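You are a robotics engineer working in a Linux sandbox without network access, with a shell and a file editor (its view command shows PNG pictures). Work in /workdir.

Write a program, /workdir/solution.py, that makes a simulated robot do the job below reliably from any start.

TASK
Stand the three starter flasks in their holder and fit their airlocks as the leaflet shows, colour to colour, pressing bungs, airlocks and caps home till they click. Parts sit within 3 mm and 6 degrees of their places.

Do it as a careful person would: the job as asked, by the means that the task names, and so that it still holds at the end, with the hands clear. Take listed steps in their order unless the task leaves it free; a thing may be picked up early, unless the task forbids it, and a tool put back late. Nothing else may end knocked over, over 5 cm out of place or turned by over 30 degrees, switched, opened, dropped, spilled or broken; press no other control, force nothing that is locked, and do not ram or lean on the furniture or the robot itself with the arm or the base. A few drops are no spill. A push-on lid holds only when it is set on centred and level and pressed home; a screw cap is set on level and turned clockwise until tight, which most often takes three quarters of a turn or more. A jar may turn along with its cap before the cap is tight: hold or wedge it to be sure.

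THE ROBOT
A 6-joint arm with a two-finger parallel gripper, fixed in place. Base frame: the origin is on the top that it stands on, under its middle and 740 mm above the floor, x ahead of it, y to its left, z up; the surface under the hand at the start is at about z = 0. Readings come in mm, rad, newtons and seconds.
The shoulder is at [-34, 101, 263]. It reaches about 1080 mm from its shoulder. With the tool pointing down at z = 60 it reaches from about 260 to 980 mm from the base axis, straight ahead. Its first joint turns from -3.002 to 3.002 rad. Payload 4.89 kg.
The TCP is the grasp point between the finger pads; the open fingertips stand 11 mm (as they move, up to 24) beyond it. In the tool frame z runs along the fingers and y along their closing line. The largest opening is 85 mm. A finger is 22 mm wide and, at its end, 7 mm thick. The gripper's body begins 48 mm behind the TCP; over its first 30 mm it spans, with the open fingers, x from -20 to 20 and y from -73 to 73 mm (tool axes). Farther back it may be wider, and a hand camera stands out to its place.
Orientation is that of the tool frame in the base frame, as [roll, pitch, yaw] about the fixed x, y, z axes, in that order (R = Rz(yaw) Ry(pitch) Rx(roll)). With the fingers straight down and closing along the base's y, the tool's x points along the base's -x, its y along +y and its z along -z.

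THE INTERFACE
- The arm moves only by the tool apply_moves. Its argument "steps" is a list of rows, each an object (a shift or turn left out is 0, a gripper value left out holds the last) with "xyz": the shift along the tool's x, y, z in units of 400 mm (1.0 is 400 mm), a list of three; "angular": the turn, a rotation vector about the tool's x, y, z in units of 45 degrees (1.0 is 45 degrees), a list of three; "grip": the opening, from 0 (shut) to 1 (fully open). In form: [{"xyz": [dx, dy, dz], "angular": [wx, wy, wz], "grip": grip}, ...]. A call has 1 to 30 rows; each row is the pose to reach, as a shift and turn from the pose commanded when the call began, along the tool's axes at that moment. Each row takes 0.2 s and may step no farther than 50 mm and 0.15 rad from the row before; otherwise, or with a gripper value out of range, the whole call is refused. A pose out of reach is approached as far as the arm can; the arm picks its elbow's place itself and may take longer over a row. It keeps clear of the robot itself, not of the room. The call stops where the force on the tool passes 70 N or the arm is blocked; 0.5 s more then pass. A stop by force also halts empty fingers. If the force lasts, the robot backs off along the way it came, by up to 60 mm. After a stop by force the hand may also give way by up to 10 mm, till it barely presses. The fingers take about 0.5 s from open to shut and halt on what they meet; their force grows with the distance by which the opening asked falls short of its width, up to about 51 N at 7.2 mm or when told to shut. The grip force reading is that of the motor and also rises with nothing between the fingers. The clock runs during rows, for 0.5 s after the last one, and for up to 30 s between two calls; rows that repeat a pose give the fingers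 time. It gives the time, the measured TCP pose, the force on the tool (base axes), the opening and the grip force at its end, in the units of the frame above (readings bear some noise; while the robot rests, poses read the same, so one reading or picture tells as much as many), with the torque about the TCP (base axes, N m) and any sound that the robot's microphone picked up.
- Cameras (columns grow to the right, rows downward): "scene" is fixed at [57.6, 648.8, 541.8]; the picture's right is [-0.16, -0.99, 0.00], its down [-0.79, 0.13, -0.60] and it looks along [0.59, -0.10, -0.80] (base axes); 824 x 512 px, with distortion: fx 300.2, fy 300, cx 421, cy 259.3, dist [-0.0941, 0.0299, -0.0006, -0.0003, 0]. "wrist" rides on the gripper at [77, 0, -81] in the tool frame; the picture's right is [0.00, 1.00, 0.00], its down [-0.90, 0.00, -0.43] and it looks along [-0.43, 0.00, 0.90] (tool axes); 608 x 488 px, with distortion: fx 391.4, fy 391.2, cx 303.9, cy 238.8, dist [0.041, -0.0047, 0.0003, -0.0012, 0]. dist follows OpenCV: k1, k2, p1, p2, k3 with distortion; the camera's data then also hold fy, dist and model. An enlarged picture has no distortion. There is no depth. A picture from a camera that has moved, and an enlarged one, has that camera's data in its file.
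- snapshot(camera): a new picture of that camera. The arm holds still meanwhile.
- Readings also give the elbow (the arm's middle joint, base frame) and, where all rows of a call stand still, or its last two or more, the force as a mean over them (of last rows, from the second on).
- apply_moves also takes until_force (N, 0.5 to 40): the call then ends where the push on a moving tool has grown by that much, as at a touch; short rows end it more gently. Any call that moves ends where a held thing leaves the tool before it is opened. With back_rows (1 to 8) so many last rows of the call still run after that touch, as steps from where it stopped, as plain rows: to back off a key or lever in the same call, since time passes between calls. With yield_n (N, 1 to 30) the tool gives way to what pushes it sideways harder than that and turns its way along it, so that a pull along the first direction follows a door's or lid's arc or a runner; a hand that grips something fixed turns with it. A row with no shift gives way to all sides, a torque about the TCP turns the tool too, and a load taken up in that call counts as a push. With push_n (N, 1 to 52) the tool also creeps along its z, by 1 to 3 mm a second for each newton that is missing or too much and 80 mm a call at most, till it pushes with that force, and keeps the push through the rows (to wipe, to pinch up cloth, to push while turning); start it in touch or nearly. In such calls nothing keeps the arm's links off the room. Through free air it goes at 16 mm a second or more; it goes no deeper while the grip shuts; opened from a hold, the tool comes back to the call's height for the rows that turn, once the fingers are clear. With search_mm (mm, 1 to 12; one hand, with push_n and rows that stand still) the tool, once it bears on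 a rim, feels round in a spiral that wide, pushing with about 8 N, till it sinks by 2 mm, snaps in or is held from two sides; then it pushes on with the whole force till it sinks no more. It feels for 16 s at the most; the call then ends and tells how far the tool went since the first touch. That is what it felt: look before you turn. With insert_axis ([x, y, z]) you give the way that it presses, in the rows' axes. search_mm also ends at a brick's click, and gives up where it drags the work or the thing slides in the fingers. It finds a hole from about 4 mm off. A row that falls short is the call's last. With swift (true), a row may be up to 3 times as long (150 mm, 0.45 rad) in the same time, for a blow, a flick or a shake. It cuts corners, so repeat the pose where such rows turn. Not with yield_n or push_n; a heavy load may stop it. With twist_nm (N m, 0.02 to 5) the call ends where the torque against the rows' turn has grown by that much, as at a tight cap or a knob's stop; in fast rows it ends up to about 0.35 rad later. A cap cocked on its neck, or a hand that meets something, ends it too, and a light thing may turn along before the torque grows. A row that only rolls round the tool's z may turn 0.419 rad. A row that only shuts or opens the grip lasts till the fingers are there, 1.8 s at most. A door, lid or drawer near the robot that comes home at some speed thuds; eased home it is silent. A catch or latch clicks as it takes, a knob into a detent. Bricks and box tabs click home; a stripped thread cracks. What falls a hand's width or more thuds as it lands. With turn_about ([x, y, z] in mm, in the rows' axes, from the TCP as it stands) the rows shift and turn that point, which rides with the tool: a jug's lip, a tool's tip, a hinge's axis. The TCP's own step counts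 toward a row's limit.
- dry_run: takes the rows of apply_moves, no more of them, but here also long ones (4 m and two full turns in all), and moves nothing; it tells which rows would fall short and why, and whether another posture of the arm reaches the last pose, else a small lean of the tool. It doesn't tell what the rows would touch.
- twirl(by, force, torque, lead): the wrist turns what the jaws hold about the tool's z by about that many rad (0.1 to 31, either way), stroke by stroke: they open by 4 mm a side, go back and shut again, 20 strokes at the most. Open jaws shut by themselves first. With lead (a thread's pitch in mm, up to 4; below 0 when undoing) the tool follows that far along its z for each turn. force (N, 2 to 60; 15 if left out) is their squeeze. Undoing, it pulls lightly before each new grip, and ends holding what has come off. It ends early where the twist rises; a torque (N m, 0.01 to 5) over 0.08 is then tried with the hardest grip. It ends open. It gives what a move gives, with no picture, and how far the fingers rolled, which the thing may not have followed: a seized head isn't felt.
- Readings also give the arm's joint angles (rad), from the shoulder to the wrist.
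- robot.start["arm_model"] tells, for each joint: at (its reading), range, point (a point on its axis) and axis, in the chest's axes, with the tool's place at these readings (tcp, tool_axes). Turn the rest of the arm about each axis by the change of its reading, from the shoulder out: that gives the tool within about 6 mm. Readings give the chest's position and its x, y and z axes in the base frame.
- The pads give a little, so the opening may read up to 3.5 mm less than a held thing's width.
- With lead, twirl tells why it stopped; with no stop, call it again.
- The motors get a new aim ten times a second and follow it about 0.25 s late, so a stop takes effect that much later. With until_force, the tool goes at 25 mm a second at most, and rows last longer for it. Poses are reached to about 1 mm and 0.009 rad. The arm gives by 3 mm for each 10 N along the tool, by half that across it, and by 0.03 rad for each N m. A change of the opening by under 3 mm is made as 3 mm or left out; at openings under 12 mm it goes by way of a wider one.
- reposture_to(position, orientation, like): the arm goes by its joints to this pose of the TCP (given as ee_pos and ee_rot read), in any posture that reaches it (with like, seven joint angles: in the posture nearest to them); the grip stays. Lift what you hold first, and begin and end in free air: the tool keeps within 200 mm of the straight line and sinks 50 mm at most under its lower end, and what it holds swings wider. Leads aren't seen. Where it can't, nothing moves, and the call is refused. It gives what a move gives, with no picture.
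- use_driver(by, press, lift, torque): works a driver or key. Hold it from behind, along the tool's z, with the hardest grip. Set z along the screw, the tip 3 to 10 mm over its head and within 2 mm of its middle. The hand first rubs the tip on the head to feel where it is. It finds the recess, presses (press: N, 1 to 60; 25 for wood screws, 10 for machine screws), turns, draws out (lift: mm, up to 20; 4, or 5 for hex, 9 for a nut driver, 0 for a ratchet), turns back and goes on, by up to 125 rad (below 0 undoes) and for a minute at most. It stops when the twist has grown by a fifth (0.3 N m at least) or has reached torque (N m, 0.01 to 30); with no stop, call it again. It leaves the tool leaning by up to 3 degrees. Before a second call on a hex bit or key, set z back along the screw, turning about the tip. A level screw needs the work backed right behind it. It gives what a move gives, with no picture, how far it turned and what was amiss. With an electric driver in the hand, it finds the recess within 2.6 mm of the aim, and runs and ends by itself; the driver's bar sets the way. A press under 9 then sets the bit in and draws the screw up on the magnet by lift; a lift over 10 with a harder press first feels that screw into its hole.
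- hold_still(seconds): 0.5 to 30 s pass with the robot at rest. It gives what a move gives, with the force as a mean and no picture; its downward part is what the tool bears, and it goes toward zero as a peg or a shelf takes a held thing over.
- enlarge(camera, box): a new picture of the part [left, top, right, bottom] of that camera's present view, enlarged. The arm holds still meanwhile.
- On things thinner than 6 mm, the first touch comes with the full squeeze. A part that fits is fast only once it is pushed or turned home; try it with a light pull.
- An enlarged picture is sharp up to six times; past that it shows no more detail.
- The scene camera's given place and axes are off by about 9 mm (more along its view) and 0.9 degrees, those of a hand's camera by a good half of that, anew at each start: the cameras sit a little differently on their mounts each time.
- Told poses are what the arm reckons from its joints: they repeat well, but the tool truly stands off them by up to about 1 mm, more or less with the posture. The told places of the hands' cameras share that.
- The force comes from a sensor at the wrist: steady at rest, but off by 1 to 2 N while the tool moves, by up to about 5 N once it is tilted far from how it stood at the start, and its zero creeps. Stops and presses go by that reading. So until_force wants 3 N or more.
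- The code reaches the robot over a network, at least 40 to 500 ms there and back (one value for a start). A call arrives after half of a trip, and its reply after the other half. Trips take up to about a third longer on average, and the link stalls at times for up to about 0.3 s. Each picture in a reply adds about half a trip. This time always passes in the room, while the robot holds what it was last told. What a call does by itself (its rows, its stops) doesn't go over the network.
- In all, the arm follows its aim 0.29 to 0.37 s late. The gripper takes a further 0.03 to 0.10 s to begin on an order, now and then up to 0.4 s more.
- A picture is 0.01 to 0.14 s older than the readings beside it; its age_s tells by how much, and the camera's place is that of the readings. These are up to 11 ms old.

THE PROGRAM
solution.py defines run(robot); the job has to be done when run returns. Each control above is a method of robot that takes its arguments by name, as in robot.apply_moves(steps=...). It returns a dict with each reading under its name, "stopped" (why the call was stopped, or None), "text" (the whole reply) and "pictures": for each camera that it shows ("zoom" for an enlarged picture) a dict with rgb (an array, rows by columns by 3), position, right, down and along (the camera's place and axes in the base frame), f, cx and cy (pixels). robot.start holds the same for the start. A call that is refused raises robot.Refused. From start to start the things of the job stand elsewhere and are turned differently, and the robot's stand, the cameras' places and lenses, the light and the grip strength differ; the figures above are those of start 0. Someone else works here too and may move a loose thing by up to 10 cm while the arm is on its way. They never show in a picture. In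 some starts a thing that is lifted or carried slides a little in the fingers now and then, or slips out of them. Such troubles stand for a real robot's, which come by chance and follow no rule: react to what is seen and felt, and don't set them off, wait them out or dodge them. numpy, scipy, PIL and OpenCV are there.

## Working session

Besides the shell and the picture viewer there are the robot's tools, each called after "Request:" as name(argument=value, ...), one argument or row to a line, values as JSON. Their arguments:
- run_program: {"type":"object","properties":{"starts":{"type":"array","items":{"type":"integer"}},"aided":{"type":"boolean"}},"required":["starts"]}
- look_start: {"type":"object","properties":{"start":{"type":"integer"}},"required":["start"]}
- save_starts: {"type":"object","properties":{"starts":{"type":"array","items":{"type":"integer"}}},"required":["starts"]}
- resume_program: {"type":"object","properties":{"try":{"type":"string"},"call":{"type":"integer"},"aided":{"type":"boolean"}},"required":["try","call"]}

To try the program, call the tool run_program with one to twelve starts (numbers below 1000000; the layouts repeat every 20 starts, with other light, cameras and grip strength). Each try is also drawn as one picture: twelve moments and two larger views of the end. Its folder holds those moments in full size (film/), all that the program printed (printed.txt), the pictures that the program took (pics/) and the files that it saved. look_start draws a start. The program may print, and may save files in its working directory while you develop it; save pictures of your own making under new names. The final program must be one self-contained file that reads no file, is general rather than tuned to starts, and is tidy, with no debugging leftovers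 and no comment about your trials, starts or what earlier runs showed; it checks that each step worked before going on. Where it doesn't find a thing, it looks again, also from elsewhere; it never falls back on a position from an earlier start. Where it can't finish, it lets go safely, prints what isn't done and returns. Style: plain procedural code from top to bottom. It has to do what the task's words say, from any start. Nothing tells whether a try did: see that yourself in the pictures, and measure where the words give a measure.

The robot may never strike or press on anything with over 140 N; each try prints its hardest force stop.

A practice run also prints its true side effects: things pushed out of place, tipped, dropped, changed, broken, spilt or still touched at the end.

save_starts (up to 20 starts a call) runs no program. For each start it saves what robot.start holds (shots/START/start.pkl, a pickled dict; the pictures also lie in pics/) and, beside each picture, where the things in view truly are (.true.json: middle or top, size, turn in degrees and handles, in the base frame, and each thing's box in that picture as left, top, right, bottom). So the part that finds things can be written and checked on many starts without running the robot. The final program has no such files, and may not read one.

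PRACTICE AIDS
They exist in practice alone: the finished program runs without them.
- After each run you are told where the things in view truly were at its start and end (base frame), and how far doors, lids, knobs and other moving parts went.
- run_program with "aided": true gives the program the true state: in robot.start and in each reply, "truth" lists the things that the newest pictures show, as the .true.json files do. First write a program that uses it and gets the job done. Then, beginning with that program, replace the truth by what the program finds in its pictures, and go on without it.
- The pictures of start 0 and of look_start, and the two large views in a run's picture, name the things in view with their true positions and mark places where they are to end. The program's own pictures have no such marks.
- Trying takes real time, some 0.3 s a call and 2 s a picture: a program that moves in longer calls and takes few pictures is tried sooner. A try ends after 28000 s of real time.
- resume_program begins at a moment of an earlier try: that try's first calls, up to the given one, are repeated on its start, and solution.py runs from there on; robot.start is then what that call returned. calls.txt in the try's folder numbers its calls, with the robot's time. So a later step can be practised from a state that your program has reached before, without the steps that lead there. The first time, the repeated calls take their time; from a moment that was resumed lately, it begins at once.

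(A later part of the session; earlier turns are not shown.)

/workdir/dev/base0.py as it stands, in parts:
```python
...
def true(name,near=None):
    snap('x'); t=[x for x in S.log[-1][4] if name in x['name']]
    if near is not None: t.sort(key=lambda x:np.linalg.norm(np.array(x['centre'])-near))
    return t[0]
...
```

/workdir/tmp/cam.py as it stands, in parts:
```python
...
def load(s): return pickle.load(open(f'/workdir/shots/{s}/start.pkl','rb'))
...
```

```bash
cd /workdir && cat dev/p3_vision.py | head -420
```

```text
# ---------------------------------------------------------------- pictures

# How a face looks. The first four are told by their colour; "glass" may look like anything.
LOOKS = ("red", "yellow", "blue", "grey", "bare", "glass", "hidden")
GREY, BARE, GLASS, HIDDEN = range(3, 7)
TABLE_CHROMA = np.array([0.27, 0.30])


def prepare(raw, on_hand):
    """A picture without distortion, with its camera's data."""
    lens = np.array([[raw["f"], 0, raw["cx"]], [0, raw.get("fy", raw["f"]), raw["cy"]], [0, 0, 1]], float)
    size = raw["rgb"].shape[1::-1]
    u, v = cv2.initUndistortRectifyMap(lens, np.array(raw.get("dist", [0] * 5), float), None, lens, size, cv2.CV_32F)
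    left, _, right = np.linalg.svd(np.array([raw["right"], raw["down"], raw["along"]], float))
    axes, place = left @ right, np.array(raw["position"], float)
    tool = axes.T @ S.camera_axes
    return {"rgb": cv2.remap(raw["rgb"].astype(np.float32), u, v, cv2.INTER_CUBIC, None, cv2.BORDER_REPLICATE),
            "outside": (u < 1) | (v < 1) | (u > size[0] - 2) | (v > size[1] - 2),
            "f": lens.diagonal()[:2], "centre": lens[:2, 2], "place": place, "axes": axes,
            "hand": (place - tool @ S.camera_place, tool, S.width) if on_hand else None}


def chroma(pic):
    rgb = np.log(np.maximum(cv2.GaussianBlur(pic["rgb"], (0, 0), 0.7), 0) + 4)
    return rgb[..., :2] - rgb[..., 1:]


def classify(pic, cast):
    """Add, for each look, a map from 0 to 1 of where the picture shows it."""
    u, v = np.moveaxis(chroma(pic) - cast, -1, 0)
    light = cv2.GaussianBlur(pic["rgb"].max(-1), (0, 0), 0.7)
    lit = (light - 28) / 16
    margins = [np.minimum.reduce([(u - v - 0.3) / 0.2, (u - 0.35) / 0.2, lit]),
               np.minimum.reduce([(v - u - 0.3) / 0.2, (0.33 + 0.06 * v - u) / 0.08, lit]),
               np.minimum.reduce([(-u - v - 0.33) / 0.14, lit]),
               np.minimum.reduce([(0.35 - u - v) / 0.14, (0.11 + u + v) / 0.1, (0.2 - abs(u - v)) / 0.1, (light - 55) / 25])]
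    pic["maps"] = np.stack([np.clip(m + 0.5, 0, 1) for m in margins], -1).astype(np.float32)
    pic["light"] = light
    return pic


def take_picture():
    """A new picture from the hand; its camera's pose also tells the tool's pose more finely than the readings."""
    pic = prepare(S.robot.snapshot(camera="wrist")["pictures"]["wrist"], True)
    set_pose(*pic["hand"][:2])
    return classify(pic, S.cast)


def camera(pic):
    """The place of a picture's camera, and its right, down and along as rows."""
    if pic["hand"] is None:
        return pic["place"], pic["axes"]
    return pic["place"] + S.mount[:3] @ pic["axes"], turn(S.mount[3:]).T @ pic["axes"]


def pixels(pic, seen):
    """Where points that are given in the camera's axes show in the picture."""
    return pic["centre"] + pic["f"] * seen[..., :2] / np.maximum(seen[..., 2:], 8)


def project(pic, points):
    place, axes = camera(pic)
    return pixels(pic, (points - place) @ axes.T)


def at_height(pic, pixel, z):
    """The point at height z that shows at a pixel."""
    place, axes = camera(pic)
    ray = np.r_[(pixel - pic["centre"]) / pic["f"], 1] @ axes
    return place + ray * (z - place[2]) / min(ray[2], -1e-3)


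def sample(image, points, outside=0):
    points = points.astype(np.float32)
    return cv2.remap(image, points[..., 0], points[..., 1], cv2.INTER_LINEAR, None, cv2.BORDER_CONSTANT, outside)


def corners(low, high):
    return np.array([(x, y, z) for x in (low[0], high[0]) for y in (low[1], high[1]) for z in (low[2], high[2])], float)


def faces_of(thing):
    """The convex pieces of a thing as (points in its own axes, look)."""
    key = thing["kind"], thing["colour"]
    if key not in S.faces:
        if thing["kind"] == "holder":
            faces = [(circle(29.4, POCKET_FLOOR + 0.2, 48) + (pocket_x(c), 0, 0), c) for c in COLOURS]
            faces += [(corners((-36, -67, HOLDER_TOP), (36, -49, HOLDER_TOP)) + (pocket_x(c), 0, 0), c) for c in COLOURS]
            faces += [(corners((164, -17, 0), (188, 17, 8)) * (side, 1, 1), "glass") for side in (-1, 1)]
        elif thing["kind"] == "stand":
            faces = [(corners(STAND_SIZE * (-0.5, -0.5, 0), STAND_SIZE * (0.5, 0.5, 1)), "bare")]
        elif thing["kind"] == "leaflet":
            sheet = corners((-LEAFLET_WIDTH / 2, 0, 0), (LEAFLET_WIDTH / 2, 0, LEAFLET_LENGTH))
            faces = [(sheet @ turn([-LEAFLET_LEAN, 0, 0]).T, "grey")]
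        else:
            faces = [(np.vstack([circle(r0, h0, 40), circle(r1, h1, 40)]), thing["colour"] if look == "colour" else look)
                     for h0, r0, h1, r1, look in CONES[thing["kind"]]]
        S.faces[key] = [(points, LOOKS.index(look)) for points, look in faces]
    return S.faces[key]


def fill(image, outline, value):
    cv2.fillConvexPoly(image, np.round(np.clip(outline, -2e4, 2e4) * 16).astype(np.int32), value, cv2.LINE_8, 4)


def hull_order(points):
    return cv2.convexHull(points.astype(np.float32), returnPoints=False)[:, 0]


def hand_mask(pic):
    """Where a picture shows nothing, or the robot's own fingers."""
    mask = pic["outside"].astype(np.uint8)
    if pic["hand"] is not None:
        p, R, width = pic["hand"]
        y, z, slack = width / 2, fingertip(width), S.mount_slack
        pad = np.vstack([corners((-11 - slack, y - slack, z - 39), (11 + slack, y + 7 + slack, z + slack / 2)),
                         corners((-8 - slack, y, z - 39), (8 + slack, y + 14 + slack, z - 10))])
        link = np.vstack([corners((-12 - slack, y + 4, z - 42), (12 + slack, y + 15 + slack, z - 34)),
                          corners((-15 - slack, y + 10, z - 58), (15 + slack, y + 30 + slack, z - 46)),
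                          corners((-19 - slack, y / 2 + 4, -56), (19 + slack, y / 2 + 20, -50))])
        for piece in (pad, link):
            for side in (-1, 1):
                outline = project(pic, p + (piece * (1, side, 1)) @ R.T)
                fill(mask, outline[hull_order(outline)], 1)
    return mask > 0


def outlines(pic, things):
    """The things' faces in a picture, farthest first, as (thing, look, outline in pixels, outline in space)."""
    place, axes = camera(pic)
    size = np.array(pic["outside"].shape[::-1])
    found = []
    for thing in things:
        for points, look in faces_of(thing):
            points = to_world(thing, points)
            seen = (points - place) @ axes.T
            flat = pixels(pic, seen)
            if seen[:, 2].max() > 20 and np.all(flat.max(0) > 0) and np.all(flat.min(0) < size):
                order = hull_order(flat)
                depth = np.linalg.norm(points.mean(0) - place) + 1e4 * (thing["kind"] not in CONES)
                found.append((depth, thing, look, flat[order], points[order]))
    return [face[1:] for face in sorted(found, key=lambda face: -face[0])]


def draw(pic, things):
    """The picture as it is expected: the number of the face at each pixel, the faces, and each number's look."""
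    faces = outlines(pic, things)
    numbers = np.zeros(pic["outside"].shape, np.uint8)
    for number, (_, _, outline, _) in enumerate(faces, 1):
        fill(numbers, outline, number)
    numbers[hand_mask(pic)] = len(faces) + 1
    return numbers, faces, np.array([BARE] + [face[1] for face in faces] + [HIDDEN])


# ---------------------------------------------------------------- measuring by edges

def find_edges(pic, drawing, things, reach):
    """Points on the things' expected edges, the edges' normals, and how far out along these they really show."""
    numbers, faces, looks = drawing
    ours = np.array([False] + [any(face[0] is thing for thing in things) for face in faces] + [False])

    def number_at(points):
        return cv2.remap(numbers, points[None].astype(np.float32), None, cv2.INTER_NEAREST, None,
                         cv2.BORDER_CONSTANT, len(faces) + 1)[0]

    found = []
    for number in np.flatnonzero(ours):
        _, look, outline, points = faces[number - 1]
        sides = np.roll(outline, -1, 0) - outline
        ends = np.cumsum(np.linalg.norm(sides, axis=1))
        if ends[-1] < 8:
            continue
        steps = np.arange(0.5, ends[-1], max(2.5, ends[-1] / 150))
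        side = np.searchsorted(ends, steps)
        share = (ends[side] - steps) / np.linalg.norm(sides[side], axis=1)
        points = share[:, None] * points[side] + (1 - share[:, None]) * np.roll(points, -1, 0)[side]
        flat, normal = project(pic, points), unit(sides[side] @ [[0, -1], [1, 0]])
        beyond = number_at(flat + 2.2 * normal)
        keep = (number_at(flat - 0.8 * normal) == number) & (looks[beyond] != look)
        keep &= (look < BARE) | (ours[beyond] & (looks[beyond] < BARE))
        for distance in (2.2, 3 + reach, -3 - reach):
            keep &= looks[number_at(flat + distance * normal)] != HIDDEN
        found.append((points[keep], normal[keep], np.full(keep.sum(), look), looks[beyond][keep]))
    if sum(len(face[0]) for face in found) < 6:
        return np.zeros((0, 3)), np.zeros((0, 2)), np.zeros(0)
    points, normal, inner, outer = (np.concatenate(column) for column in zip(*found))

    sign = (inner[:, None] == np.arange(4)).astype(float) - (outer[:, None] == np.arange(4))
    return locate_edges(pic, pic["maps"], sign, points, normal, reach)


def finger_edges(pic, reach):
    """The same for the far sides and the ends of the finger pads."""
    p, R, width = pic["hand"]
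    y, z = width / 2, fingertip(width)
    points, normals = [], []
    for side in (-1, 1):
        middle = project(pic, p + R @ (0, side * y, z - 15))
        for a, b in (((-11, side * y, z - 30), (-11, side * y, z - 7)), ((-5, side * y, z), (5, side * y, z))):
            points.append(p + np.linspace(a, b, 10) @ R.T)
            first, last = project(pic, points[-1][[0, -1]])
            normal = unit((last - first) @ [[0, -1], [1, 0]])
            normals += [normal * np.sign(normal @ (first - middle))] * 10
    dark = np.clip(3 - 4 * pic["light"] / np.median(pic["light"]), 0, 1)
    return locate_edges(pic, dark, np.ones((40, 1)), np.vstack(points), np.array(normals), reach)


def locate_edges(pic, maps, sign, points, normal, reach):
    """Search along each normal for the step down in a signed sum of maps."""
    flat = project(pic, points)
    along = np.arange(-reach - 3, reach + 3.1, 0.5)
    profile = sample(maps, flat[:, None] + along[:, None] * normal[:, None]).reshape(len(flat), len(along), -1)
    total = np.cumsum(np.sum(profile * sign[:, None], -1), 1)
    step = (2 * total[:, 6:-6] - total[:, :-12] - total[:, 12:]) / 6
    best = np.argmax(step * (1 - 0.3 * (along[6:-6] / reach) ** 2), 1)
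    offset = along[6:-6][best] + 0.25

    # The edge lies where the colour is half way between those on its two sides.
    rgb = sample(pic["rgb"], flat[:, None] + (offset[:, None] + np.arange(-3, 3.1, 0.5))[..., None] * normal[:, None])
    inside, outside = rgb[:, :3].mean(1, keepdims=True), rgb[:, -3:].mean(1, keepdims=True)
    mix = np.sum((rgb - outside) * (inside - outside), -1) / (np.sum((inside - outside) ** 2, -1) + 1)
    fine = 0.5 * np.clip(mix[:, 2:-2], -0.2, 1.2).sum(1) - 2.25
    keep = step[np.arange(len(best)), best] > 0.35
    return points[keep], normal[keep], (offset + np.clip(fine, -1.5, 1.5))[keep]


def freedom(things, pivot, frame, shifts, turns):
    """Things that move as one: by about these shifts along a frame's axes, and these turns about them at a pivot."""
    return {"things": things, "pivot": np.array(pivot, float), "frame": frame,
            "spread": np.r_[np.broadcast_to(shifts, 3), np.broadcast_to(turns, 3)] + 1e-6}


def adjust(pics, groups, reaches=(10, 5, 3, 2), calibrate=False):
    """Move the groups, and the camera on its mount if asked, till their edges fit; gives each one's fitting points."""
    spread = np.concatenate([group["spread"] for group in groups] + [calibrate * np.repeat([5, 0.012], 3) + 1e-6])
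    moved = np.r_[np.zeros(6 * len(groups)), calibrate * S.mount]
    others = [thing for thing in known_things() if not any(thing is t for g in groups for t in g["things"])]
    fitting = np.zeros(len(groups), int)
    for reach in reaches:
        rows, offsets, weights, owners = [], [], [], []
        for pic in pics:
            place, axes = camera(pic)
            drawing = draw(pic, others + [thing for group in groups for thing in group["things"]])
            edges = [find_edges(pic, drawing, group["things"], reach) for group in groups]
            for i, (points, normal, offset) in enumerate(edges + ([finger_edges(pic, 2 * reach)] if calibrate else [])):
                seen = (points - place) @ axes.T
                normal = normal * pic["f"] / seen[:, 2:]
                slope = np.c_[normal, -np.sum(normal * seen[:, :2], 1) / seen[:, 2]]
                row = np.zeros((len(points), len(spread)))
                if i < len(groups):
                    lever, frame = points - groups[i]["pivot"], groups[i]["frame"]
                    row[:, 6 * i:6 * i + 6] = np.c_[slope @ axes @ frame, np.cross(lever, slope @ axes) @ frame]
                row[:, -6:] = -np.c_[slope, np.cross(seen, slope)]
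                rows.append(row * spread)
                offsets.append(offset)
                weights.append(np.full(len(points), 4 / (1 + len(points) / 40)))
                owners.append(np.full(len(points), i))
        rows, offsets, weights, owners = (np.concatenate(column) for column in (rows, offsets, weights, owners))
        misfit = 0 * offsets
        for tolerance in np.geomspace(reach, max(0.7, reach / 5), 6):
            weighted = rows.T * weights / (1 + (misfit / tolerance) ** 2) ** 2
            step = np.linalg.solve(weighted @ rows + np.eye(len(spread)), weighted @ offsets - moved / spread)
            misfit = offsets - rows @ step
        step *= spread
        moved += step
        for i, group in enumerate(groups):
            shift, twist = group["frame"] @ step[6 * i:6 * i + 3], turn(group["frame"] @ step[6 * i + 3:6 * i + 6])
            for thing in group["things"]:
                thing["o"] = group["pivot"] + shift + twist @ (thing["o"] - group["pivot"])
                thing["R"] = twist @ thing["R"]
            group["pivot"] = group["pivot"] + shift
            fitting[i] = np.sum(abs(misfit[owners == i]) < 1.2)
        if calibrate:
            S.mount = moved[-6:].copy()
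    return fitting


# ---------------------------------------------------------------- finding things

def top_view(pics, images, grid):
    """The mean of the pictures' images at the points of a grid in space; 0 where none of them sees."""
    total, count = 0, 0
    for pic, image in zip(pics, images):
        flat = project(pic, grid)
        seen = 1 - sample(hand_mask(pic).astype(np.float32), flat, 1)[..., None]
        total, count = total + seen * sample(image, flat).reshape(*grid.shape[:2], -1), count + seen
    return (total / np.maximum(count, 1)).astype(np.float32)


def best_match(view, grid, pattern, radius, yaws):
    """The place and turn at which a pattern fits all layers of a top view best, and how well."""
    cell = np.linalg.norm(grid[1, 0] - grid[0, 0])
    x, y = np.mgrid[-int(radius / cell):int(radius / cell) + 1, -int(radius / cell):int(radius / cell) + 1] * cell
    best = (-np.inf,)
    for yaw in yaws:
        weights = pattern(x * np.cos(yaw) + y * np.sin(yaw), y * np.cos(yaw) - x * np.sin(yaw))
        fits = [cv2.filter2D(view[..., i], -1, w.astype(np.float32), borderType=cv2.BORDER_CONSTANT)
                for i, w in enumerate(weights)]
        fit = np.prod(np.maximum(fits, 0.02), 0) ** (1 / len(fits))
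        if fit.max() > best[0]:
            best = fit.max(), grid[np.unravel_index(fit.argmax(), fit.shape)] * (1, 1, 0), yaw
    return best


def share(region):
    return region / max(region.sum(), 1)


def holder_pattern(x, y):
    weights = []
    for colour in COLOURS:
        radius, along = np.hypot(x - pocket_x(colour), y), abs(x - pocket_x(colour))
        label = (along < 36) & (abs(y + 58) < 9)
        around = ((radius > 35) & (radius < 44)) | ((along < 50) & (abs(y + 79) < 6)) | ((abs(along - 50) < 7) & (abs(y + 58) < 9))
        weights.append((share(radius < 29) + share(label) - 2 * share(around)) / 2)
    return weights


def grid_of(low, high, z, cell):
    x, y = np.mgrid[low[0]:high[0]:cell, low[1]:high[1]:cell]
    return np.stack([x, y, 0 * x + z], -1)


def find_holder(pics, low=(-500, -1100), high=(1150, 1100), cell=6.0):
    grid = grid_of(low, high, 13, cell)
    tints = [np.clip(chroma(pic) @ [[1, -1.6, -0.9], [-1, 1, -0.9]] + (0, 0.1, 0), 0, 1) for pic in pics]
    view = top_view(pics, [tint.astype(np.float32) for tint in tints], grid)
    fit, place, yaw = best_match(view, grid, holder_pattern, 180, np.radians(np.arange(0, 360, 3)))
    return fit, new_thing("holder", None, place, turn(yaw * UP))


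def stand_pattern(x, y):
    holes = [np.hypot(x - place, y) for place in (-66, 0, 66)]
    body, around = (abs(x) < 90) & (abs(y) < 26), (abs(x) < 105) & (abs(y) < 41)
    return [share((r > 8) & (r < 14)) - share(r < 4.5) for r in holes] + [2 * share(body) - 2 * share(around & ~body)]


def leaflet_pattern(x, y):
    sheet = (abs(x) < LEAFLET_WIDTH / 2) & (y > 0) & (y < 45)
    before = (abs(x) < LEAFLET_WIDTH / 2) & (y < 0) & (y > -25)
    beside = (abs(abs(x) - LEAFLET_WIDTH / 2 - 20) < 20) & (y > 0) & (y < 45)
    return [share(sheet) - 0.7 * share(before) - 0.3 * share(beside)]


def find_fixtures(pics):
    """Find the leaflet and the airlock stand, which the hand has to keep clear of."""
    yaw = np.arctan2(S.holder["R"][1, 0], S.holder["R"][0, 0])
    wood = [np.clip(np.log((pic["light"] + 1) / cv2.blur(pic["light"] + 1, (99, 99))), -0.7, 0.3)
            * (1 - pic["maps"].max(-1)) for pic in pics]
    searches = [("leaflet", 3, 5.0, [pic["maps"][..., GREY] for pic in pics], leaflet_pattern, 260, range(-30, 31, 2)),
                ("stand", STAND_SIZE[2], 2.5, [np.dstack([light] * 4) for light in wood], stand_pattern, 115, range(-90, 90, 3))]
    S.fixtures = []
    for kind, z, cell, images, pattern, radius, turns in searches:
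        grid = to_world(S.holder, grid_of(*WORK_AREA, z, cell))
        fit, place, angle = best_match(top_view(pics, images, grid), grid, pattern, radius, np.radians(turns))
        if fit > 0.2:
            S.fixtures.append(new_thing(kind, None, place, turn((yaw + angle) * UP)))
            if kind == "leaflet":
                adjust(pics, [on_table(S.fixtures[-1])], (14, 8, 4))


def on_table(thing, shift=12):
    return freedom([thing], thing["o"], np.eye(3), (shift, shift, 0), (0, 0, 0.1 * (thing["kind"] not in CONES)))


def at_rest(thing):
    """The ways in which a loose part may stand off its present pose."""
    axis = axis_of(thing)
    if abs(axis[2]) > 0.95 and thing["kind"] == "airlock":
        return freedom([thing], middle_of(thing), np.eye(3), (12, 12, 3), (0.08, 0.08, 0))
    if abs(axis[2]) > 0.95:
        return on_table(thing)
    along = unit(axis * (1, 1, 0))
    tipped = thing["kind"] == "airlock" and not thing.get("flat")
    return freedom([thing], middle_of(thing), np.stack([along, np.cross(UP, along), UP], 1),
                   (12, 12, 6 * tipped), (0, 0.25 * tipped, 0.25))


def backdrop(pic, thing):
    """For each look: where a picture speaks for or against a thing, where else it shows the look, and what is open."""
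    numbers, faces, looks = draw(pic, [other for other in known_things() if other is not thing])
    covering = np.array([False] + [face[0]["kind"] in CONES for face in faces] + [True])[numbers]
    layers = {}
    for look in {look for _, look in faces_of(thing) if look < BARE}:
        taken = cv2.dilate((covering | (looks[numbers] == look) | (looks[numbers] == GLASS)).astype(np.uint8),
                           np.ones((3, 3))) > 0
        shown = pic["maps"][..., look]
        lettering = cv2.dilate(pic["maps"][..., GREY], np.ones((2, 2))) if thing["kind"] == "flask" else 0
        against = np.where(covering, 0, np.maximum(1 - shown - lettering, 0))
        layers[look] = np.dstack([np.where(taken, 0, shown), against]).astype(np.float32)
    return layers


def match(pic, layers, thing, search):
    """How like a thing the picture is at the best shift within a search range, how much of it shows, and that shift."""
    faces = outlines(pic, [thing])
    if not faces:
        return 0, 0, np.zeros(2)
    every = np.vstack([face[2] for face in faces])
    low, high = np.floor(every.min(0)) - 10, np.ceil(every.max(0)) + 10
    if max(high - low) > 700:
        return 0, 0, np.zeros(2)
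    expected = np.full((high - low).astype(int)[::-1], BARE, np.uint8)
    for _, look, outline, _ in faces:
        fill(expected, outline - low, look)
    move = np.array([[1, 0, search - low[0]], [0, 1, search - low[1]]], float)
    fits, amounts = [], []
    for look, layer in layers.items():
        region = (expected == look).astype(np.uint8)
        rim = (cv2.dilate(region, np.ones((9, 9))) > cv2.dilate(region, np.ones((3, 3)))) & (expected != GLASS)
        patch = cv2.warpAffine(layer, move, tuple((high - low).astype(int) + 2 * search), flags=cv2.INTER_NEAREST)
        pro, contra, stray = (cv2.matchTemplate(patch[..., i], share(part).astype(np.float32), cv2.TM_CCORR)
                              for i, part in ((0, region), (1, region), (0, rim)))
        amounts.append(pro + contra)
        fits.append((pro - contra) / np.maximum(pro + contra, 0.4) - stray)
    fit = np.mean(fits, 0)
    at = np.unravel_index(fit.argmax(), fit.shape)
    return fit[at], np.mean(amounts, 0)[at], np.array(at[::-1]) - search
```

```bash
cd /workdir && cat dev/p3_vision.py | tail -n +420; echo ------; cat dev/survey0.py; echo ------; cat tmp/t2.py; echo -----; cat tmp/lib.py; echo ----; cat tmp/ed.py; echo; cat dev/base0.py
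```

```text
    return fit[at], np.mean(amounts, 0)[at], np.array(at[::-1]) - search


def hole_mismatch(pic, thing):
    """1 where a bung's top shows no hole or a cap's top shows one, else 0."""
    top = length_of(thing)
    if thing["kind"] not in ("bung", "cap") or angle_between(camera(pic)[0] - thing["o"], axis_of(thing)) > 0.9:
        return 0
    inner, outer = (sample(pic["light"], project(pic, to_world(thing, circle(r, top - 1, 12)))[None]) for r in (2.5, 12))
    return float((np.percentile(inner, 30) < 0.72 * np.median(outer)) != (thing["kind"] == "bung"))


def likeness(pics, thing, backdrops=None):
    """How like a thing at its pose the pictures are, from -1 to 1, and how many full views of it they amount to."""
    total, amount = 0, 0
    for pic, layers in zip(pics, backdrops or [backdrop(pic, thing) for pic in pics]):
        fit, shown, _ = match(pic, layers, thing, 2)
        total, amount = total + shown * (fit - 0.5 * hole_mismatch(pic, thing)), amount + shown
    return total / max(amount, 0.3), amount


def resting_poses(kind, place, fallen):
    """The ways in which a part may rest near a place: (its axis, the height of its lower end's middle)."""
    grounds = [0, POCKET_FLOOR + 2, HOLDER_TOP] if distance_to(S.holder, place * (1, 1, 0)) < 25 else [0]
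    rises, height = {"flask": (-0.18, 43.6), "bung": (0.33, 11.3), "airlock": (0, 17), "bell": (0, 10.75), "cap": (0, 20.5)}[kind]
    lying = [(np.cos(rises) * level(yaw) + np.sin(rises) * UP, height) for yaw in np.arange(24) * np.pi / 12]
    if kind == "airlock":
        poses = lying + [(-UP, 94)] * fallen
        if any(thing["kind"] == "stand" and distance_to(thing, place) < 25 for thing in S.fixtures):
            poses.append((UP, 8))
    else:
        poses = [(UP, 0)] + (lying + [(-UP, 32)] * (kind == "bung")) * fallen
    return [(axis, z + ground) for axis, z in poses for ground in (grounds if fallen or kind == "airlock" else [0])]


def find_part(pics, thing, near=None, fallen=False):
    """Look for a part in the pictures, everywhere or near a place; True if it was found, and then it has its pose."""
    kind = thing["kind"]
    mark = {"flask": 69, "bung": 24, "airlock": 42, "bell": 24, "cap": 8}[kind]  # the height of its coloured middle
    look = GREY if kind == "bell" else LOOKS.index(thing["colour"])
    backdrops = [backdrop(pic, thing) for pic in pics]
    guesses = []
    for pic, layers in zip(pics, backdrops):
        blobs = cv2.morphologyEx((layers[look][..., 0] > 0.5).astype(np.uint8), cv2.MORPH_OPEN, np.ones((2, 2)))
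        _, _, stats, centres = cv2.connectedComponentsWithStats(cv2.dilate(blobs, np.ones((3, 3))))
        for (_, _, width, height, area), centre in zip(stats[1:], centres[1:]):
            place = at_height(pic, centre, mark if kind == "flask" else 20)
            scale = pic["f"][0] / np.linalg.norm(place - camera(pic)[0])
            bench = to_local(S.holder, place)[:2]
            if not 120 < area / scale ** 2 < 15000 or np.any(bench < WORK_AREA[0]) or np.any(bench > WORK_AREA[1]):
                continue
            if near is not None and np.linalg.norm((place - near)[:2]) > 190:
                continue
            found = []
            for axis, z in resting_poses(kind, place, fallen):
                guess = dict(thing, R=align(UP, axis), flat=False)
                guess["o"] = at_height(pic, centre, z + mark * axis[2]) - mark * axis
                search = int(max(width, height) / 2 + (20 if kind == "flask" else 4) * scale)
                fit, _, shift = match(pic, layers, guess, min(search, 90))
                guess["o"] = at_height(pic, centre + shift, z + mark * axis[2]) - mark * axis
                found.append((fit - 0.5 * hole_mismatch(pic, guess), guess))
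            guesses += [g for g in sorted(found, key=lambda g: -g[0])[:3] if g[0] > 0.05]
    guesses = [guess for _, guess in sorted(guesses, key=lambda g: -g[0])[:24]]
    guesses.sort(key=lambda guess: -weigh(*likeness(pics, guess, backdrops)))
    best, before = (0.25, None), dict(thing)
    for guess in guesses[:3]:
        thing.update(guess)
        adjust(pics, [at_rest(thing)], (8, 4, 2))
        best = max(best, (weigh(*likeness(pics, thing, backdrops)), dict(thing)), key=lambda b: b[0])
    thing.update(best[1] or before)
    if best[1] is not None:
        thing["state"] = "loose"
        level_out(pics, thing)
    return best[1] is not None


def weigh(fit, amount):
    return fit * amount / (amount + 0.3)


def level_out(pics, thing):
    """An airlock that all but lies flat on the table does lie flat."""
    if thing["kind"] == "airlock" and abs(axis_of(thing)[2]) < 0.1 and on_axis(thing, 64)[2] < 19.5:
        middle, axis = on_axis(thing, 64), unit(axis_of(thing) * (1, 1, 0))
        thing.update(o=np.r_[middle[:2], 17] - 64 * axis, R=align(UP, axis), flat=True)
        adjust(pics, [at_rest(thing)], (3, 2))
------

def begin(robot):
    S.robot, S.held, S.grasp, S.clicked, S.opening = robot, None, None, False, 85.0
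    S.fixtures, S.parts, S.faces, S.keep_out = [], [], {}, BENCH_GEAR + UNSEEN
    S.mount, S.mount_slack, S.cast = np.zeros(6), 7.0, np.zeros(2)
    S.random = np.random.default_rng(0)
    note(robot.start)
    S.aim_p, S.aim_R = S.p, S.R

def run(robot):
    import pickle, time
    begin(robot)
    log=[]
    def shot(tag):
        r=robot.snapshot(camera='wrist'); log.append((tag,r['pictures']['wrist'],S.p,S.R,S.width,r.get('truth')))
        pickle.dump(log,open('log.pkl','wb'))
    log.append(('scene',robot.start['pictures']['scene'],S.p,S.R,S.width,robot.start.get('truth')))
    log.append(('start',robot.start['pictures']['wrist'],S.p,S.R,S.width,robot.start.get('truth')))
    scene=classify(prepare(robot.start['pictures']['scene'],False),np.zeros(2))
    fit,S.holder=find_holder([scene])
    print(fit,S.holder['o'],S.holder['R'][:,0])
    slide(np.r_[S.p[:2],max(S.p[2],360)],step=45)
    spots=[(-240,-130,480),(30,-140,480),(300,-130,480),(300,210,480),(30,130,480),(-240,210,480)]
    spots=[(to_world(S.holder,(x,y,0)),d) for x,y,d in spots]
    seen=[]
    while spots:
        i=int(np.argmin([np.linalg.norm(p-S.p) for p,d in spots])); p,d=spots.pop(i)
        try:
            travel(*viewpoint(p,d))
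        except Trouble as e:
            print('trouble',e); continue
        print(S.reply['time'],to_local(S.holder,S.p).round(),(S.p-S.aim_p).round(1),turn_vector(S.R@S.aim_R.T).round(4),time.process_time())
        shot('survey')
    for k in range(3):
        travel(*viewpoint(S.holder['o'],340,seen))
        seen.append(unit(S.p+S.R@CAMERA_PLACE-S.holder['o']))
        print(S.reply['time'],to_local(S.holder,S.p).round(),(S.p-S.aim_p).round(1),turn_vector(S.R@S.aim_R.T).round(4),time.process_time())
        shot('holder')
------
exec(open('/workdir/tmp/lib.py').read())
for run in sys.argv[1:]:
    reset(); L=pickle.load(open(f'runs/{run}/log.pkl','rb')); pics=[]; T=[]; t0=time.time()
    for tag,raw,S.p,S.R,S.width,tr in L:
        pics.append(prepare(raw,tag!='scene')); T+=tr or []
    fit,S.holder=find_holder(pics[:1]); pics=pics[2:]
    grid=to_world(S.holder,grid_of((-380,-300),(400,180),0,10.))
    ch=np.median(top_view(pics,[chroma(p) for p in pics],grid).reshape(-1,2),0)
    S.cast=ch-TABLE_CHROMA
    for p in pics: classify(p,S.cast)
    o=S.holder['o']
    fit,S.holder=find_holder(pics,o[:2]-260,o[:2]+260,4.)
    n=adjust(pics,[on_table(S.holder)],(14,10,6,3,2),True); S.mount_slack=2
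    print(run,'table',ch,fit,n,S.holder['o'],np.degrees(np.arctan2(S.holder['R'][1,0],S.holder['R'][0,0])),S.mount[:3],np.degrees(S.mount[3:]),time.time()-t0)
    find_fixtures(pics)
    for f in S.fixtures: print(f['kind'],to_local(S.holder,f['o']),f['o'],np.degrees(np.arctan2(f['R'][1,0],f['R'][0,0])),[(t['centre'],t['yaw']) for t in T if 'airlock '+f['kind'] in t['name']][:1])
    S.parts=[dict(new_thing(k,c,(0,0,0),np.eye(3)),state='lost') for k in ('flask','bung','cap','airlock','bell') for c in COLOURS]
    for part in S.parts:
        t=time.time(); ok=find_part(pics,part); part['t']=time.time()-t
    n=adjust(pics,[on_table(S.holder)]+[at_rest(p) for p in S.parts if p['state']!='lost'],(4,3,2),True)
    print(S.holder['o'],S.mount[:3],np.degrees(S.mount[3:]),time.time()-t0)
    for part,k in zip(S.parts,n[1:]):
        t=true_of(part,T); a=axis_of(part)
        print(name_of(part).ljust(15),part['state'],np.array(likeness(pics,part)),k,'err',middle_of(part)-t['centre'] if t else None,'%.1fs'%part['t'],*((np.degrees([np.arctan2(a[1],a[0]),np.arccos(a[2])]),t['yaw'],t['tilt'],part.get('flat')) if part['kind']=='airlock' else ()))
mont([overlay(p) for p in pics],3); mont([maps_im(p) for p in pics],3,'tmp/b.png')
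-----
import sys,time,pickle,os
os.chdir('/workdir')
for f in ('p1_geometry','p2_motion','p3_vision'): exec(compile(open(f'dev/{f}.py').read(),f'dev/{f}.py','exec'))
np.set_printoptions(precision=2,suppress=True,linewidth=200)
def reset():
    S.camera_place=np.array([76.9,-.05,-80.2]); S.camera_axes=np.array([[0,1,0],[-.9027,0,-.4303],[-.4303,0,.9027]])
    S.held=S.grasp=None; S.clicked=False; S.opening=85.
    S.fixtures, S.parts, S.faces, S.keep_out = [], [], {}, BENCH_GEAR + UNSEEN
    S.mount, S.mount_slack, S.cast = np.zeros(6), 7.0, np.zeros(2)
    S.random = np.random.default_rng(0)
PAL=np.array([(0,0,255),(0,255,255),(255,80,0),(255,255,255),(0,120,0),(200,0,200),(0,255,0)],np.uint8)
def overlay(pic,things=None,k=1):
    numbers,faces,looks=draw(pic,known_things() if things is None else things)
    L=cv2.resize(looks[numbers].astype(np.uint8),None,fx=k,fy=k,interpolation=0)
    im=cv2.resize(np.clip(pic['rgb'][:,:,::-1],0,255).astype(np.uint8),None,fx=k,fy=k,interpolation=cv2.INTER_CUBIC)
    e=(cv2.morphologyEx(L,cv2.MORPH_GRADIENT,np.ones((2,2)))>0)
    im[e]=(0,255,0)
    return im
def maps_im(pic):
    return np.clip(pic['maps'][...,:4]@PAL[:4].astype(np.float32)+0.25*pic['rgb'][:,:,::-1],0,255).astype(np.uint8)
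def mont(ims,n,path='tmp/a.png',size=None):
    ims=[cv2.resize(i,size) if size else i for i in ims]
    while len(ims)%n: ims.append(np.zeros_like(ims[0]))
    cv2.imwrite(path,np.vstack([np.hstack(ims[i:i+n]) for i in range(0,len(ims),n)]))
NAMES={'flask':'taped flask','bung':'bung','airlock':'banded airlock','bell':'bell','cap':'dust cap'}
def true_of(part,T):
    c=[t for t in T if NAMES[part['kind']] in t['name'] and (part['kind']=='bell' or part['colour'] in t['name'])]
    return min(c,key=lambda t:np.linalg.norm(t['centre']-middle_of(part))) if c else None
def from_truth(T):
    out={}
    for t in T:
        for k,n in NAMES.items():
            if n in t['name'] and (k!='bell' or 'white' in t['name']):
                c=t['name'].split()[0]; c='red' if c=='white' else c
                if k=='airlock':
                    if t['tilt']!=90 or t['centre'][2]!=17: continue
                    a=level(np.radians(t['yaw']-90))
                else:
                    if t['tilt']>0: continue
                    a=UP
                p=new_thing(k,c,np.array(t['centre'])-a*OUTLINE[k][0][-1]/2,align(UP,a)); p['flat']=True
                out[(t['name'],tuple(t['centre']))]=p
    return list(out.values())
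def load_run(run):
    reset(); L=pickle.load(open(f'runs/{run}/log.pkl','rb')); pics=[]; T=[]
    for tag,raw,S.p,S.R,S.width,tr in L:
        pics.append(prepare(raw,tag!='scene')); T+=tr or []
    fit,S.holder=find_holder(pics[:1]); pics=pics[2:]
    grid=to_world(S.holder,grid_of((-380,-300),(400,180),0,10.))
    S.cast=np.median(top_view(pics,[chroma(p) for p in pics],grid).reshape(-1,2),0)-TABLE_CHROMA
    for p in pics: classify(p,S.cast)
    o=S.holder['o']
    fit,S.holder=find_holder(pics,o[:2]-260,o[:2]+260,4.)
    adjust(pics,[on_table(S.holder)],(14,10,6,3,2),True); S.mount_slack=2
    return pics,T
----
class Ed:
    def __init__(s,f): s.f='/workdir/dev/'+f+'.py'; s.s=open(s.f).read()
    def rep(s,a,b):
        assert s.s.count(a)==1,(s.s.count(a),a)
        s.s=s.s.replace(a,b); open(s.f,'w').write(s.s)
    def between(s,a,b,new):
        i=s.s.index(a); j=s.s.index(b,i) if b else len(s.s)
        s.s=s.s[:i]+new+s.s[j:]; open(s.f,'w').write(s.s)

import time, pickle
import numpy as np, cv2
from scipy.spatial.transform import Rotation as Rot
UP=np.array([0,0,1.])
class S: pass
def hand(az,t):
    ca,sa,ct,st=np.cos(az),np.sin(az),np.cos(t),np.sin(t)
    return np.array([[-ct*ca,-sa,st*ca],[-ct*sa,ca,st*sa],[-st,0,-ct]])
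def note(r):
    if 'ee_pos' in r:
        S.r=r; S.p=np.array(r['ee_pos'],float); S.R=Rot.from_euler('xyz',r['ee_rot']).as_matrix()
    return r
def sync():
    S.cp,S.cR=S.p.copy(),S.R.copy()
def begin(robot):
    S.robot=robot; note(robot.start); sync(); S.az=np.arctan2(-S.R[0,1],S.R[1,1]); S.t=np.arctan2(-S.R[2,0],-S.R[2,2]); S.log=[]
def send(poses,grip=None,**kw):
    for i in range(0,len(poses),30):
        rows=[]
        for p,R in poses[i:i+30]:
            row={'xyz':(S.cR.T@(p-S.cp)/400).tolist(),'angular':(Rot.from_matrix(S.cR.T@R).as_rotvec()/(np.pi/4)).tolist()}
            if grip is not None: row['grip']=grip/85
            rows.append(row)
        r=note(S.robot.apply_moves(steps=rows,**kw))
        S.cp,S.cR=p.copy(),R.copy()
        if r['stopped'] or 'out of reach' in r['text']:
            sync(); break
    return r
def go(p,az=None,t=None,step=45,grip=None,**kw):
    p=np.array(p,float); az=S.az if az is None else np.radians(az); t=S.t if t is None else np.radians(t)
    n=int(max(1,np.ceil(np.linalg.norm(p-S.cp)/step),np.ceil(np.hypot(az-S.az,t-S.t)/0.12)))
    off=Rot.from_matrix(S.cR@hand(S.az,S.t).T).as_rotvec()
    poses=[(S.cp+(p-S.cp)*s,Rot.from_rotvec(off*(1-s)).as_matrix()@hand(S.az+(az-S.az)*s,S.t+(t-S.t)*s)) for s in np.arange(1,n+1)/n]
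    S.az,S.t=az,t
    return send(poses,grip,**kw)
def grip(w): return send([(S.cp,S.cR)],w)
def show(tag=''):
    r=S.r
    extra={k:v for k,v in r.items() if k not in ('text','time','ee_pos','ee_rot','wrist_force','torque','grip_width','grip_force','joint angles','elbow','chest position','chest axes','stops so far','pictures','truth',"joints allow a turn about the tool's z of") and v is not None and not k.startswith('stopped in')}
    print(tag,'t',r['time'],r['ee_pos'],'err',np.round(S.p-S.cp,1),np.round(Rot.from_matrix(S.R@S.cR.T).as_rotvec(),3),'F',r['wrist_force'],'T',r['torque'],'w',r['grip_width'],r['grip_force'],extra)
def snap(tag,box=None,cam='wrist'):
    r=S.robot.snapshot(camera=cam) if box is None else S.robot.enlarge(camera=cam,box=[int(b) for b in box])
    pic=list(r['pictures'].values())[0]
    S.log.append((tag,pic,S.p.copy(),S.R.copy(),r.get('truth')))
    pickle.dump(S.log,open('log.pkl','wb'))
    return pic
CAM=np.array([77,0,-81.]); CAMR=np.array([[0,1,0],[-0.9025,0,-0.4307],[-0.4307,0,0.9025]])
def pix(P):
    v=CAMR@(S.R.T@(np.array(P,float)-S.p)-CAM)
    return np.array([304+391*v[0]/v[2],239+391*v[1]/v[2]]),v[2]
def zoom(tag,P,size):
    (u,v),d=pix(P); h=391*size/d/2
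    return snap(tag,[max(0,u-h*1.24),max(0,v-h),min(608,u+h*1.24),min(488,v+h)])
def szoom(tag,P,size):
    c=S.robot.start['pictures']['scene']; v=np.array(P)-c['position']; d=v@c['along']
    x,y=v@c['right']/d,v@c['down']/d; r2=x*x+y*y; g=1+c['dist'][0]*r2+c['dist'][1]*r2*r2
    u,v=c['cx']+c['f']*x*g,c['cy']+c['f']*y*g; h=c['f']*size/d/2
    return snap(tag,[max(0,u-h*1.6),max(0,v-h),min(824,u+h*1.6),min(512,v+h)],'scene')
def view(P,dist,az,t):
    R=hand(np.radians(az),np.radians(t))
    d=R@(CAMR[2]-0.1*CAMR[1]); d/=np.linalg.norm(d)
    go(np.array(P)-d*dist-R@CAM,az,t)
def tr(name):
    t=S.log[-1][4] or []
    print('   truth',[(x['name'],x['centre'],x['tilt'],x['foot_top_z']) for x in t if name in x['name']])
def sh(tag=''):
    r=S.r
    print(tag,r['ee_pos'],'F',r['wrist_force'],'T',r['torque'],'w',r['grip_width'],r.get('heard',''),'STOP' if r['stopped'] else '')
np.set_printoptions(suppress=True)
def true(name,near=None):
    snap('x'); t=[x for x in S.log[-1][4] if name in x['name']]
    if near is not None: t.sort(key=lambda x:np.linalg.norm(np.array(x['centre'])-near))
    return t[0]
def press(axis=UP,step=3,most=62):
    z=S.p.copy()
    for d in np.arange(step,40,step):
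        go(z-axis*d); sh('  press %d'%d)
        if S.r.get('heard') or S.r['stopped'] or S.r['wrist_force'][2]>most: break
    go(S.p.copy()); sh('  relieved')
```

View /workdir/start0/pics/000_scene.png

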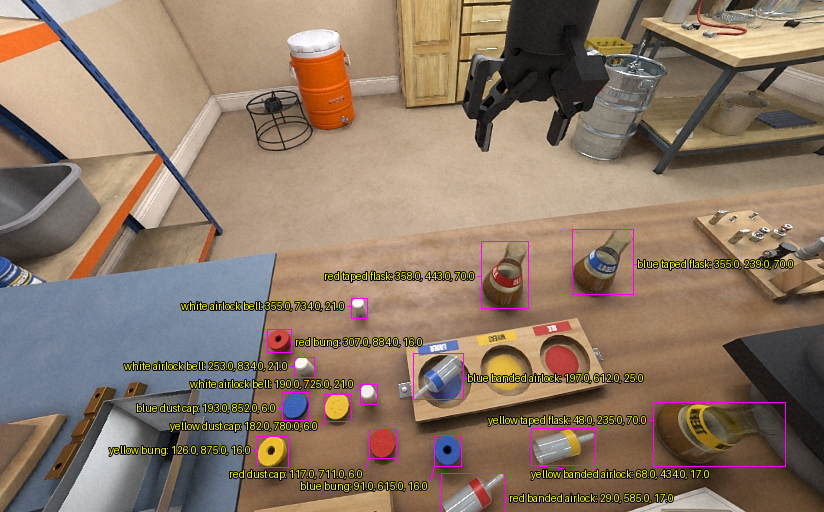

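```bash
cd /workdir && ls runs | tail -8; ls runs/030_start4; head -c 1500 runs/030_start4/calls.txt; echo; ls runs/029*/ ; head -c 800 runs/029*/calls.txt; python -c "
import json;t=json.load(open('shots/0/pics/000_scene.true.json'));print(json.dumps(t)[:1500])" 2>/dev/null || ls shots/0 shots/0/pics
```

```text
026_start8
027_start8
028_start8
029_start8
030_start0
030_start13
030_start18
030_start4
calls.txt
film
film.png
log.pkl
pics
printed.txt
solution.py
1 3.1 s apply_moves
2 5.4 s apply_moves
3 5.5 s snapshot
4 7.9 s apply_moves
5 8.0 s snapshot
6 10.8 s apply_moves
7 10.9 s snapshot
8 13.4 s apply_moves
9 13.5 s snapshot
10 16.9 s apply_moves
11 17.1 s snapshot
12 19.9 s apply_moves
13 20.0 s snapshot
14 22.4 s apply_moves
15 22.5 s snapshot
16 24.5 s apply_moves
17 24.6 s snapshot
18 26.9 s apply_moves
19 27.1 s snapshot

calls.txt
film
film.png
log.pkl
pics
printed.txt
solution.py
1 3.4 s apply_moves
2 3.6 s snapshot
3 5.2 s apply_moves
4 6.5 s apply_moves
5 7.8 s apply_moves
6 9.2 s hold_still
7 9.4 s snapshot
8 11.9 s apply_moves
9 13.0 s apply_moves
10 13.2 s snapshot
11 15.5 s apply_moves
12 17.7 s apply_moves
13 19.2 s apply_moves
14 19.5 s snapshot
15 21.9 s apply_moves
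16 23.6 s apply_moves
17 23.8 s snapshot
18 25.4 s apply_moves
19 26.7 s apply_moves
20 28.0 s apply_moves
21 28.2 s snapshot
22 30.0 s apply_moves
23 32.3 s apply_moves
24 33.4 s apply_moves
25 33.7 s snapshot
26 36.3 s apply_moves
27 38.1 s apply_moves
28 40.0 s apply_moves
29 41.9 s apply_moves
30 43.8 s apply_moves
31 44.1 s snapshot
32 46.0 s apply_moves
33 47.7 s apply_moves
34 48.7 s apply_moves
35 49.0 s snapshot
36 51.2 s apply_moves
37 52.6 s apply_moves
38 52.9 s snapshot
39 54.5 s a{"time_s": 0.0, "things": [{"name": "red taped flask", "centre": [358.0, 443.0, 70.0], "size": [85.0, 85.0, 140.0], "yaw": -66.0, "tilt": 0, "foot_top_z": [0.0, 140.0], "box": [481, 241, 528, 308]}, {"name": "white airlock bell", "centre": [355.0, 734.0, 21.0], "size": [22.0, 21.0, 42.0], "yaw": -94.0, "tilt": 0, "foot_top_z": [0.0, 42.0], "box": [351, 298, 367, 318]}, {"name": "yellow taped flask", "centre": [48.0, 235.0, 70.0], "size": [85.0, 85.0, 140.0], "yaw": -85.0, "tilt": 0, "foot_top_z": [0.0, 140.0], "box": [653, 402, 785, 466]}, {"name": "white airlock bell", "centre": [190.0, 725.0, 21.0], "size": [22.0, 21.0, 42.0], "yaw": 113.0, "tilt": 0, "foot_top_z": [0.0, 42.0], "box": [360, 384, 377, 404]}, {"name": "blue taped flask", "centre": [355.0, 239.0, 70.0], "size": [85.0, 85.0, 140.0], "yaw": -109.0, "tilt": 0, "foot_top_z": [0.0, 140.0], "box": [572, 229, 633, 294]}, {"name": "white airlock bell", "centre": [253.0, 834.0, 21.0], "size": [22.0, 21.0, 42.0], "yaw": 175.0, "tilt": 0, "foot_top_z": [0.0, 42.0], "box": [294, 357, 314, 377]}, {"name": "red bung", "centre": [307.0, 884.0, 16.0], "size": [39.0, 39.0, 32.0], "yaw": -151.0, "tilt": 0, "foot_top_z": [0.0, 32.0], "box": [267, 329, 291, 352]}, {"name": "red banded airlock", "centre": [29.0, 585.0, 17.0], "size": [34.0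, 34.0, 94.0], "yaw": -156.0, "tilt": 90, "foot_top_z": [0.0, 34.0], "box": [441, 473, 505, 522]}, {"name": "red dust cap", "centre": [117.0, 711.0, 6.0], "size": [41.0, 41.0, 12.0], "yaw": 88.0,
```

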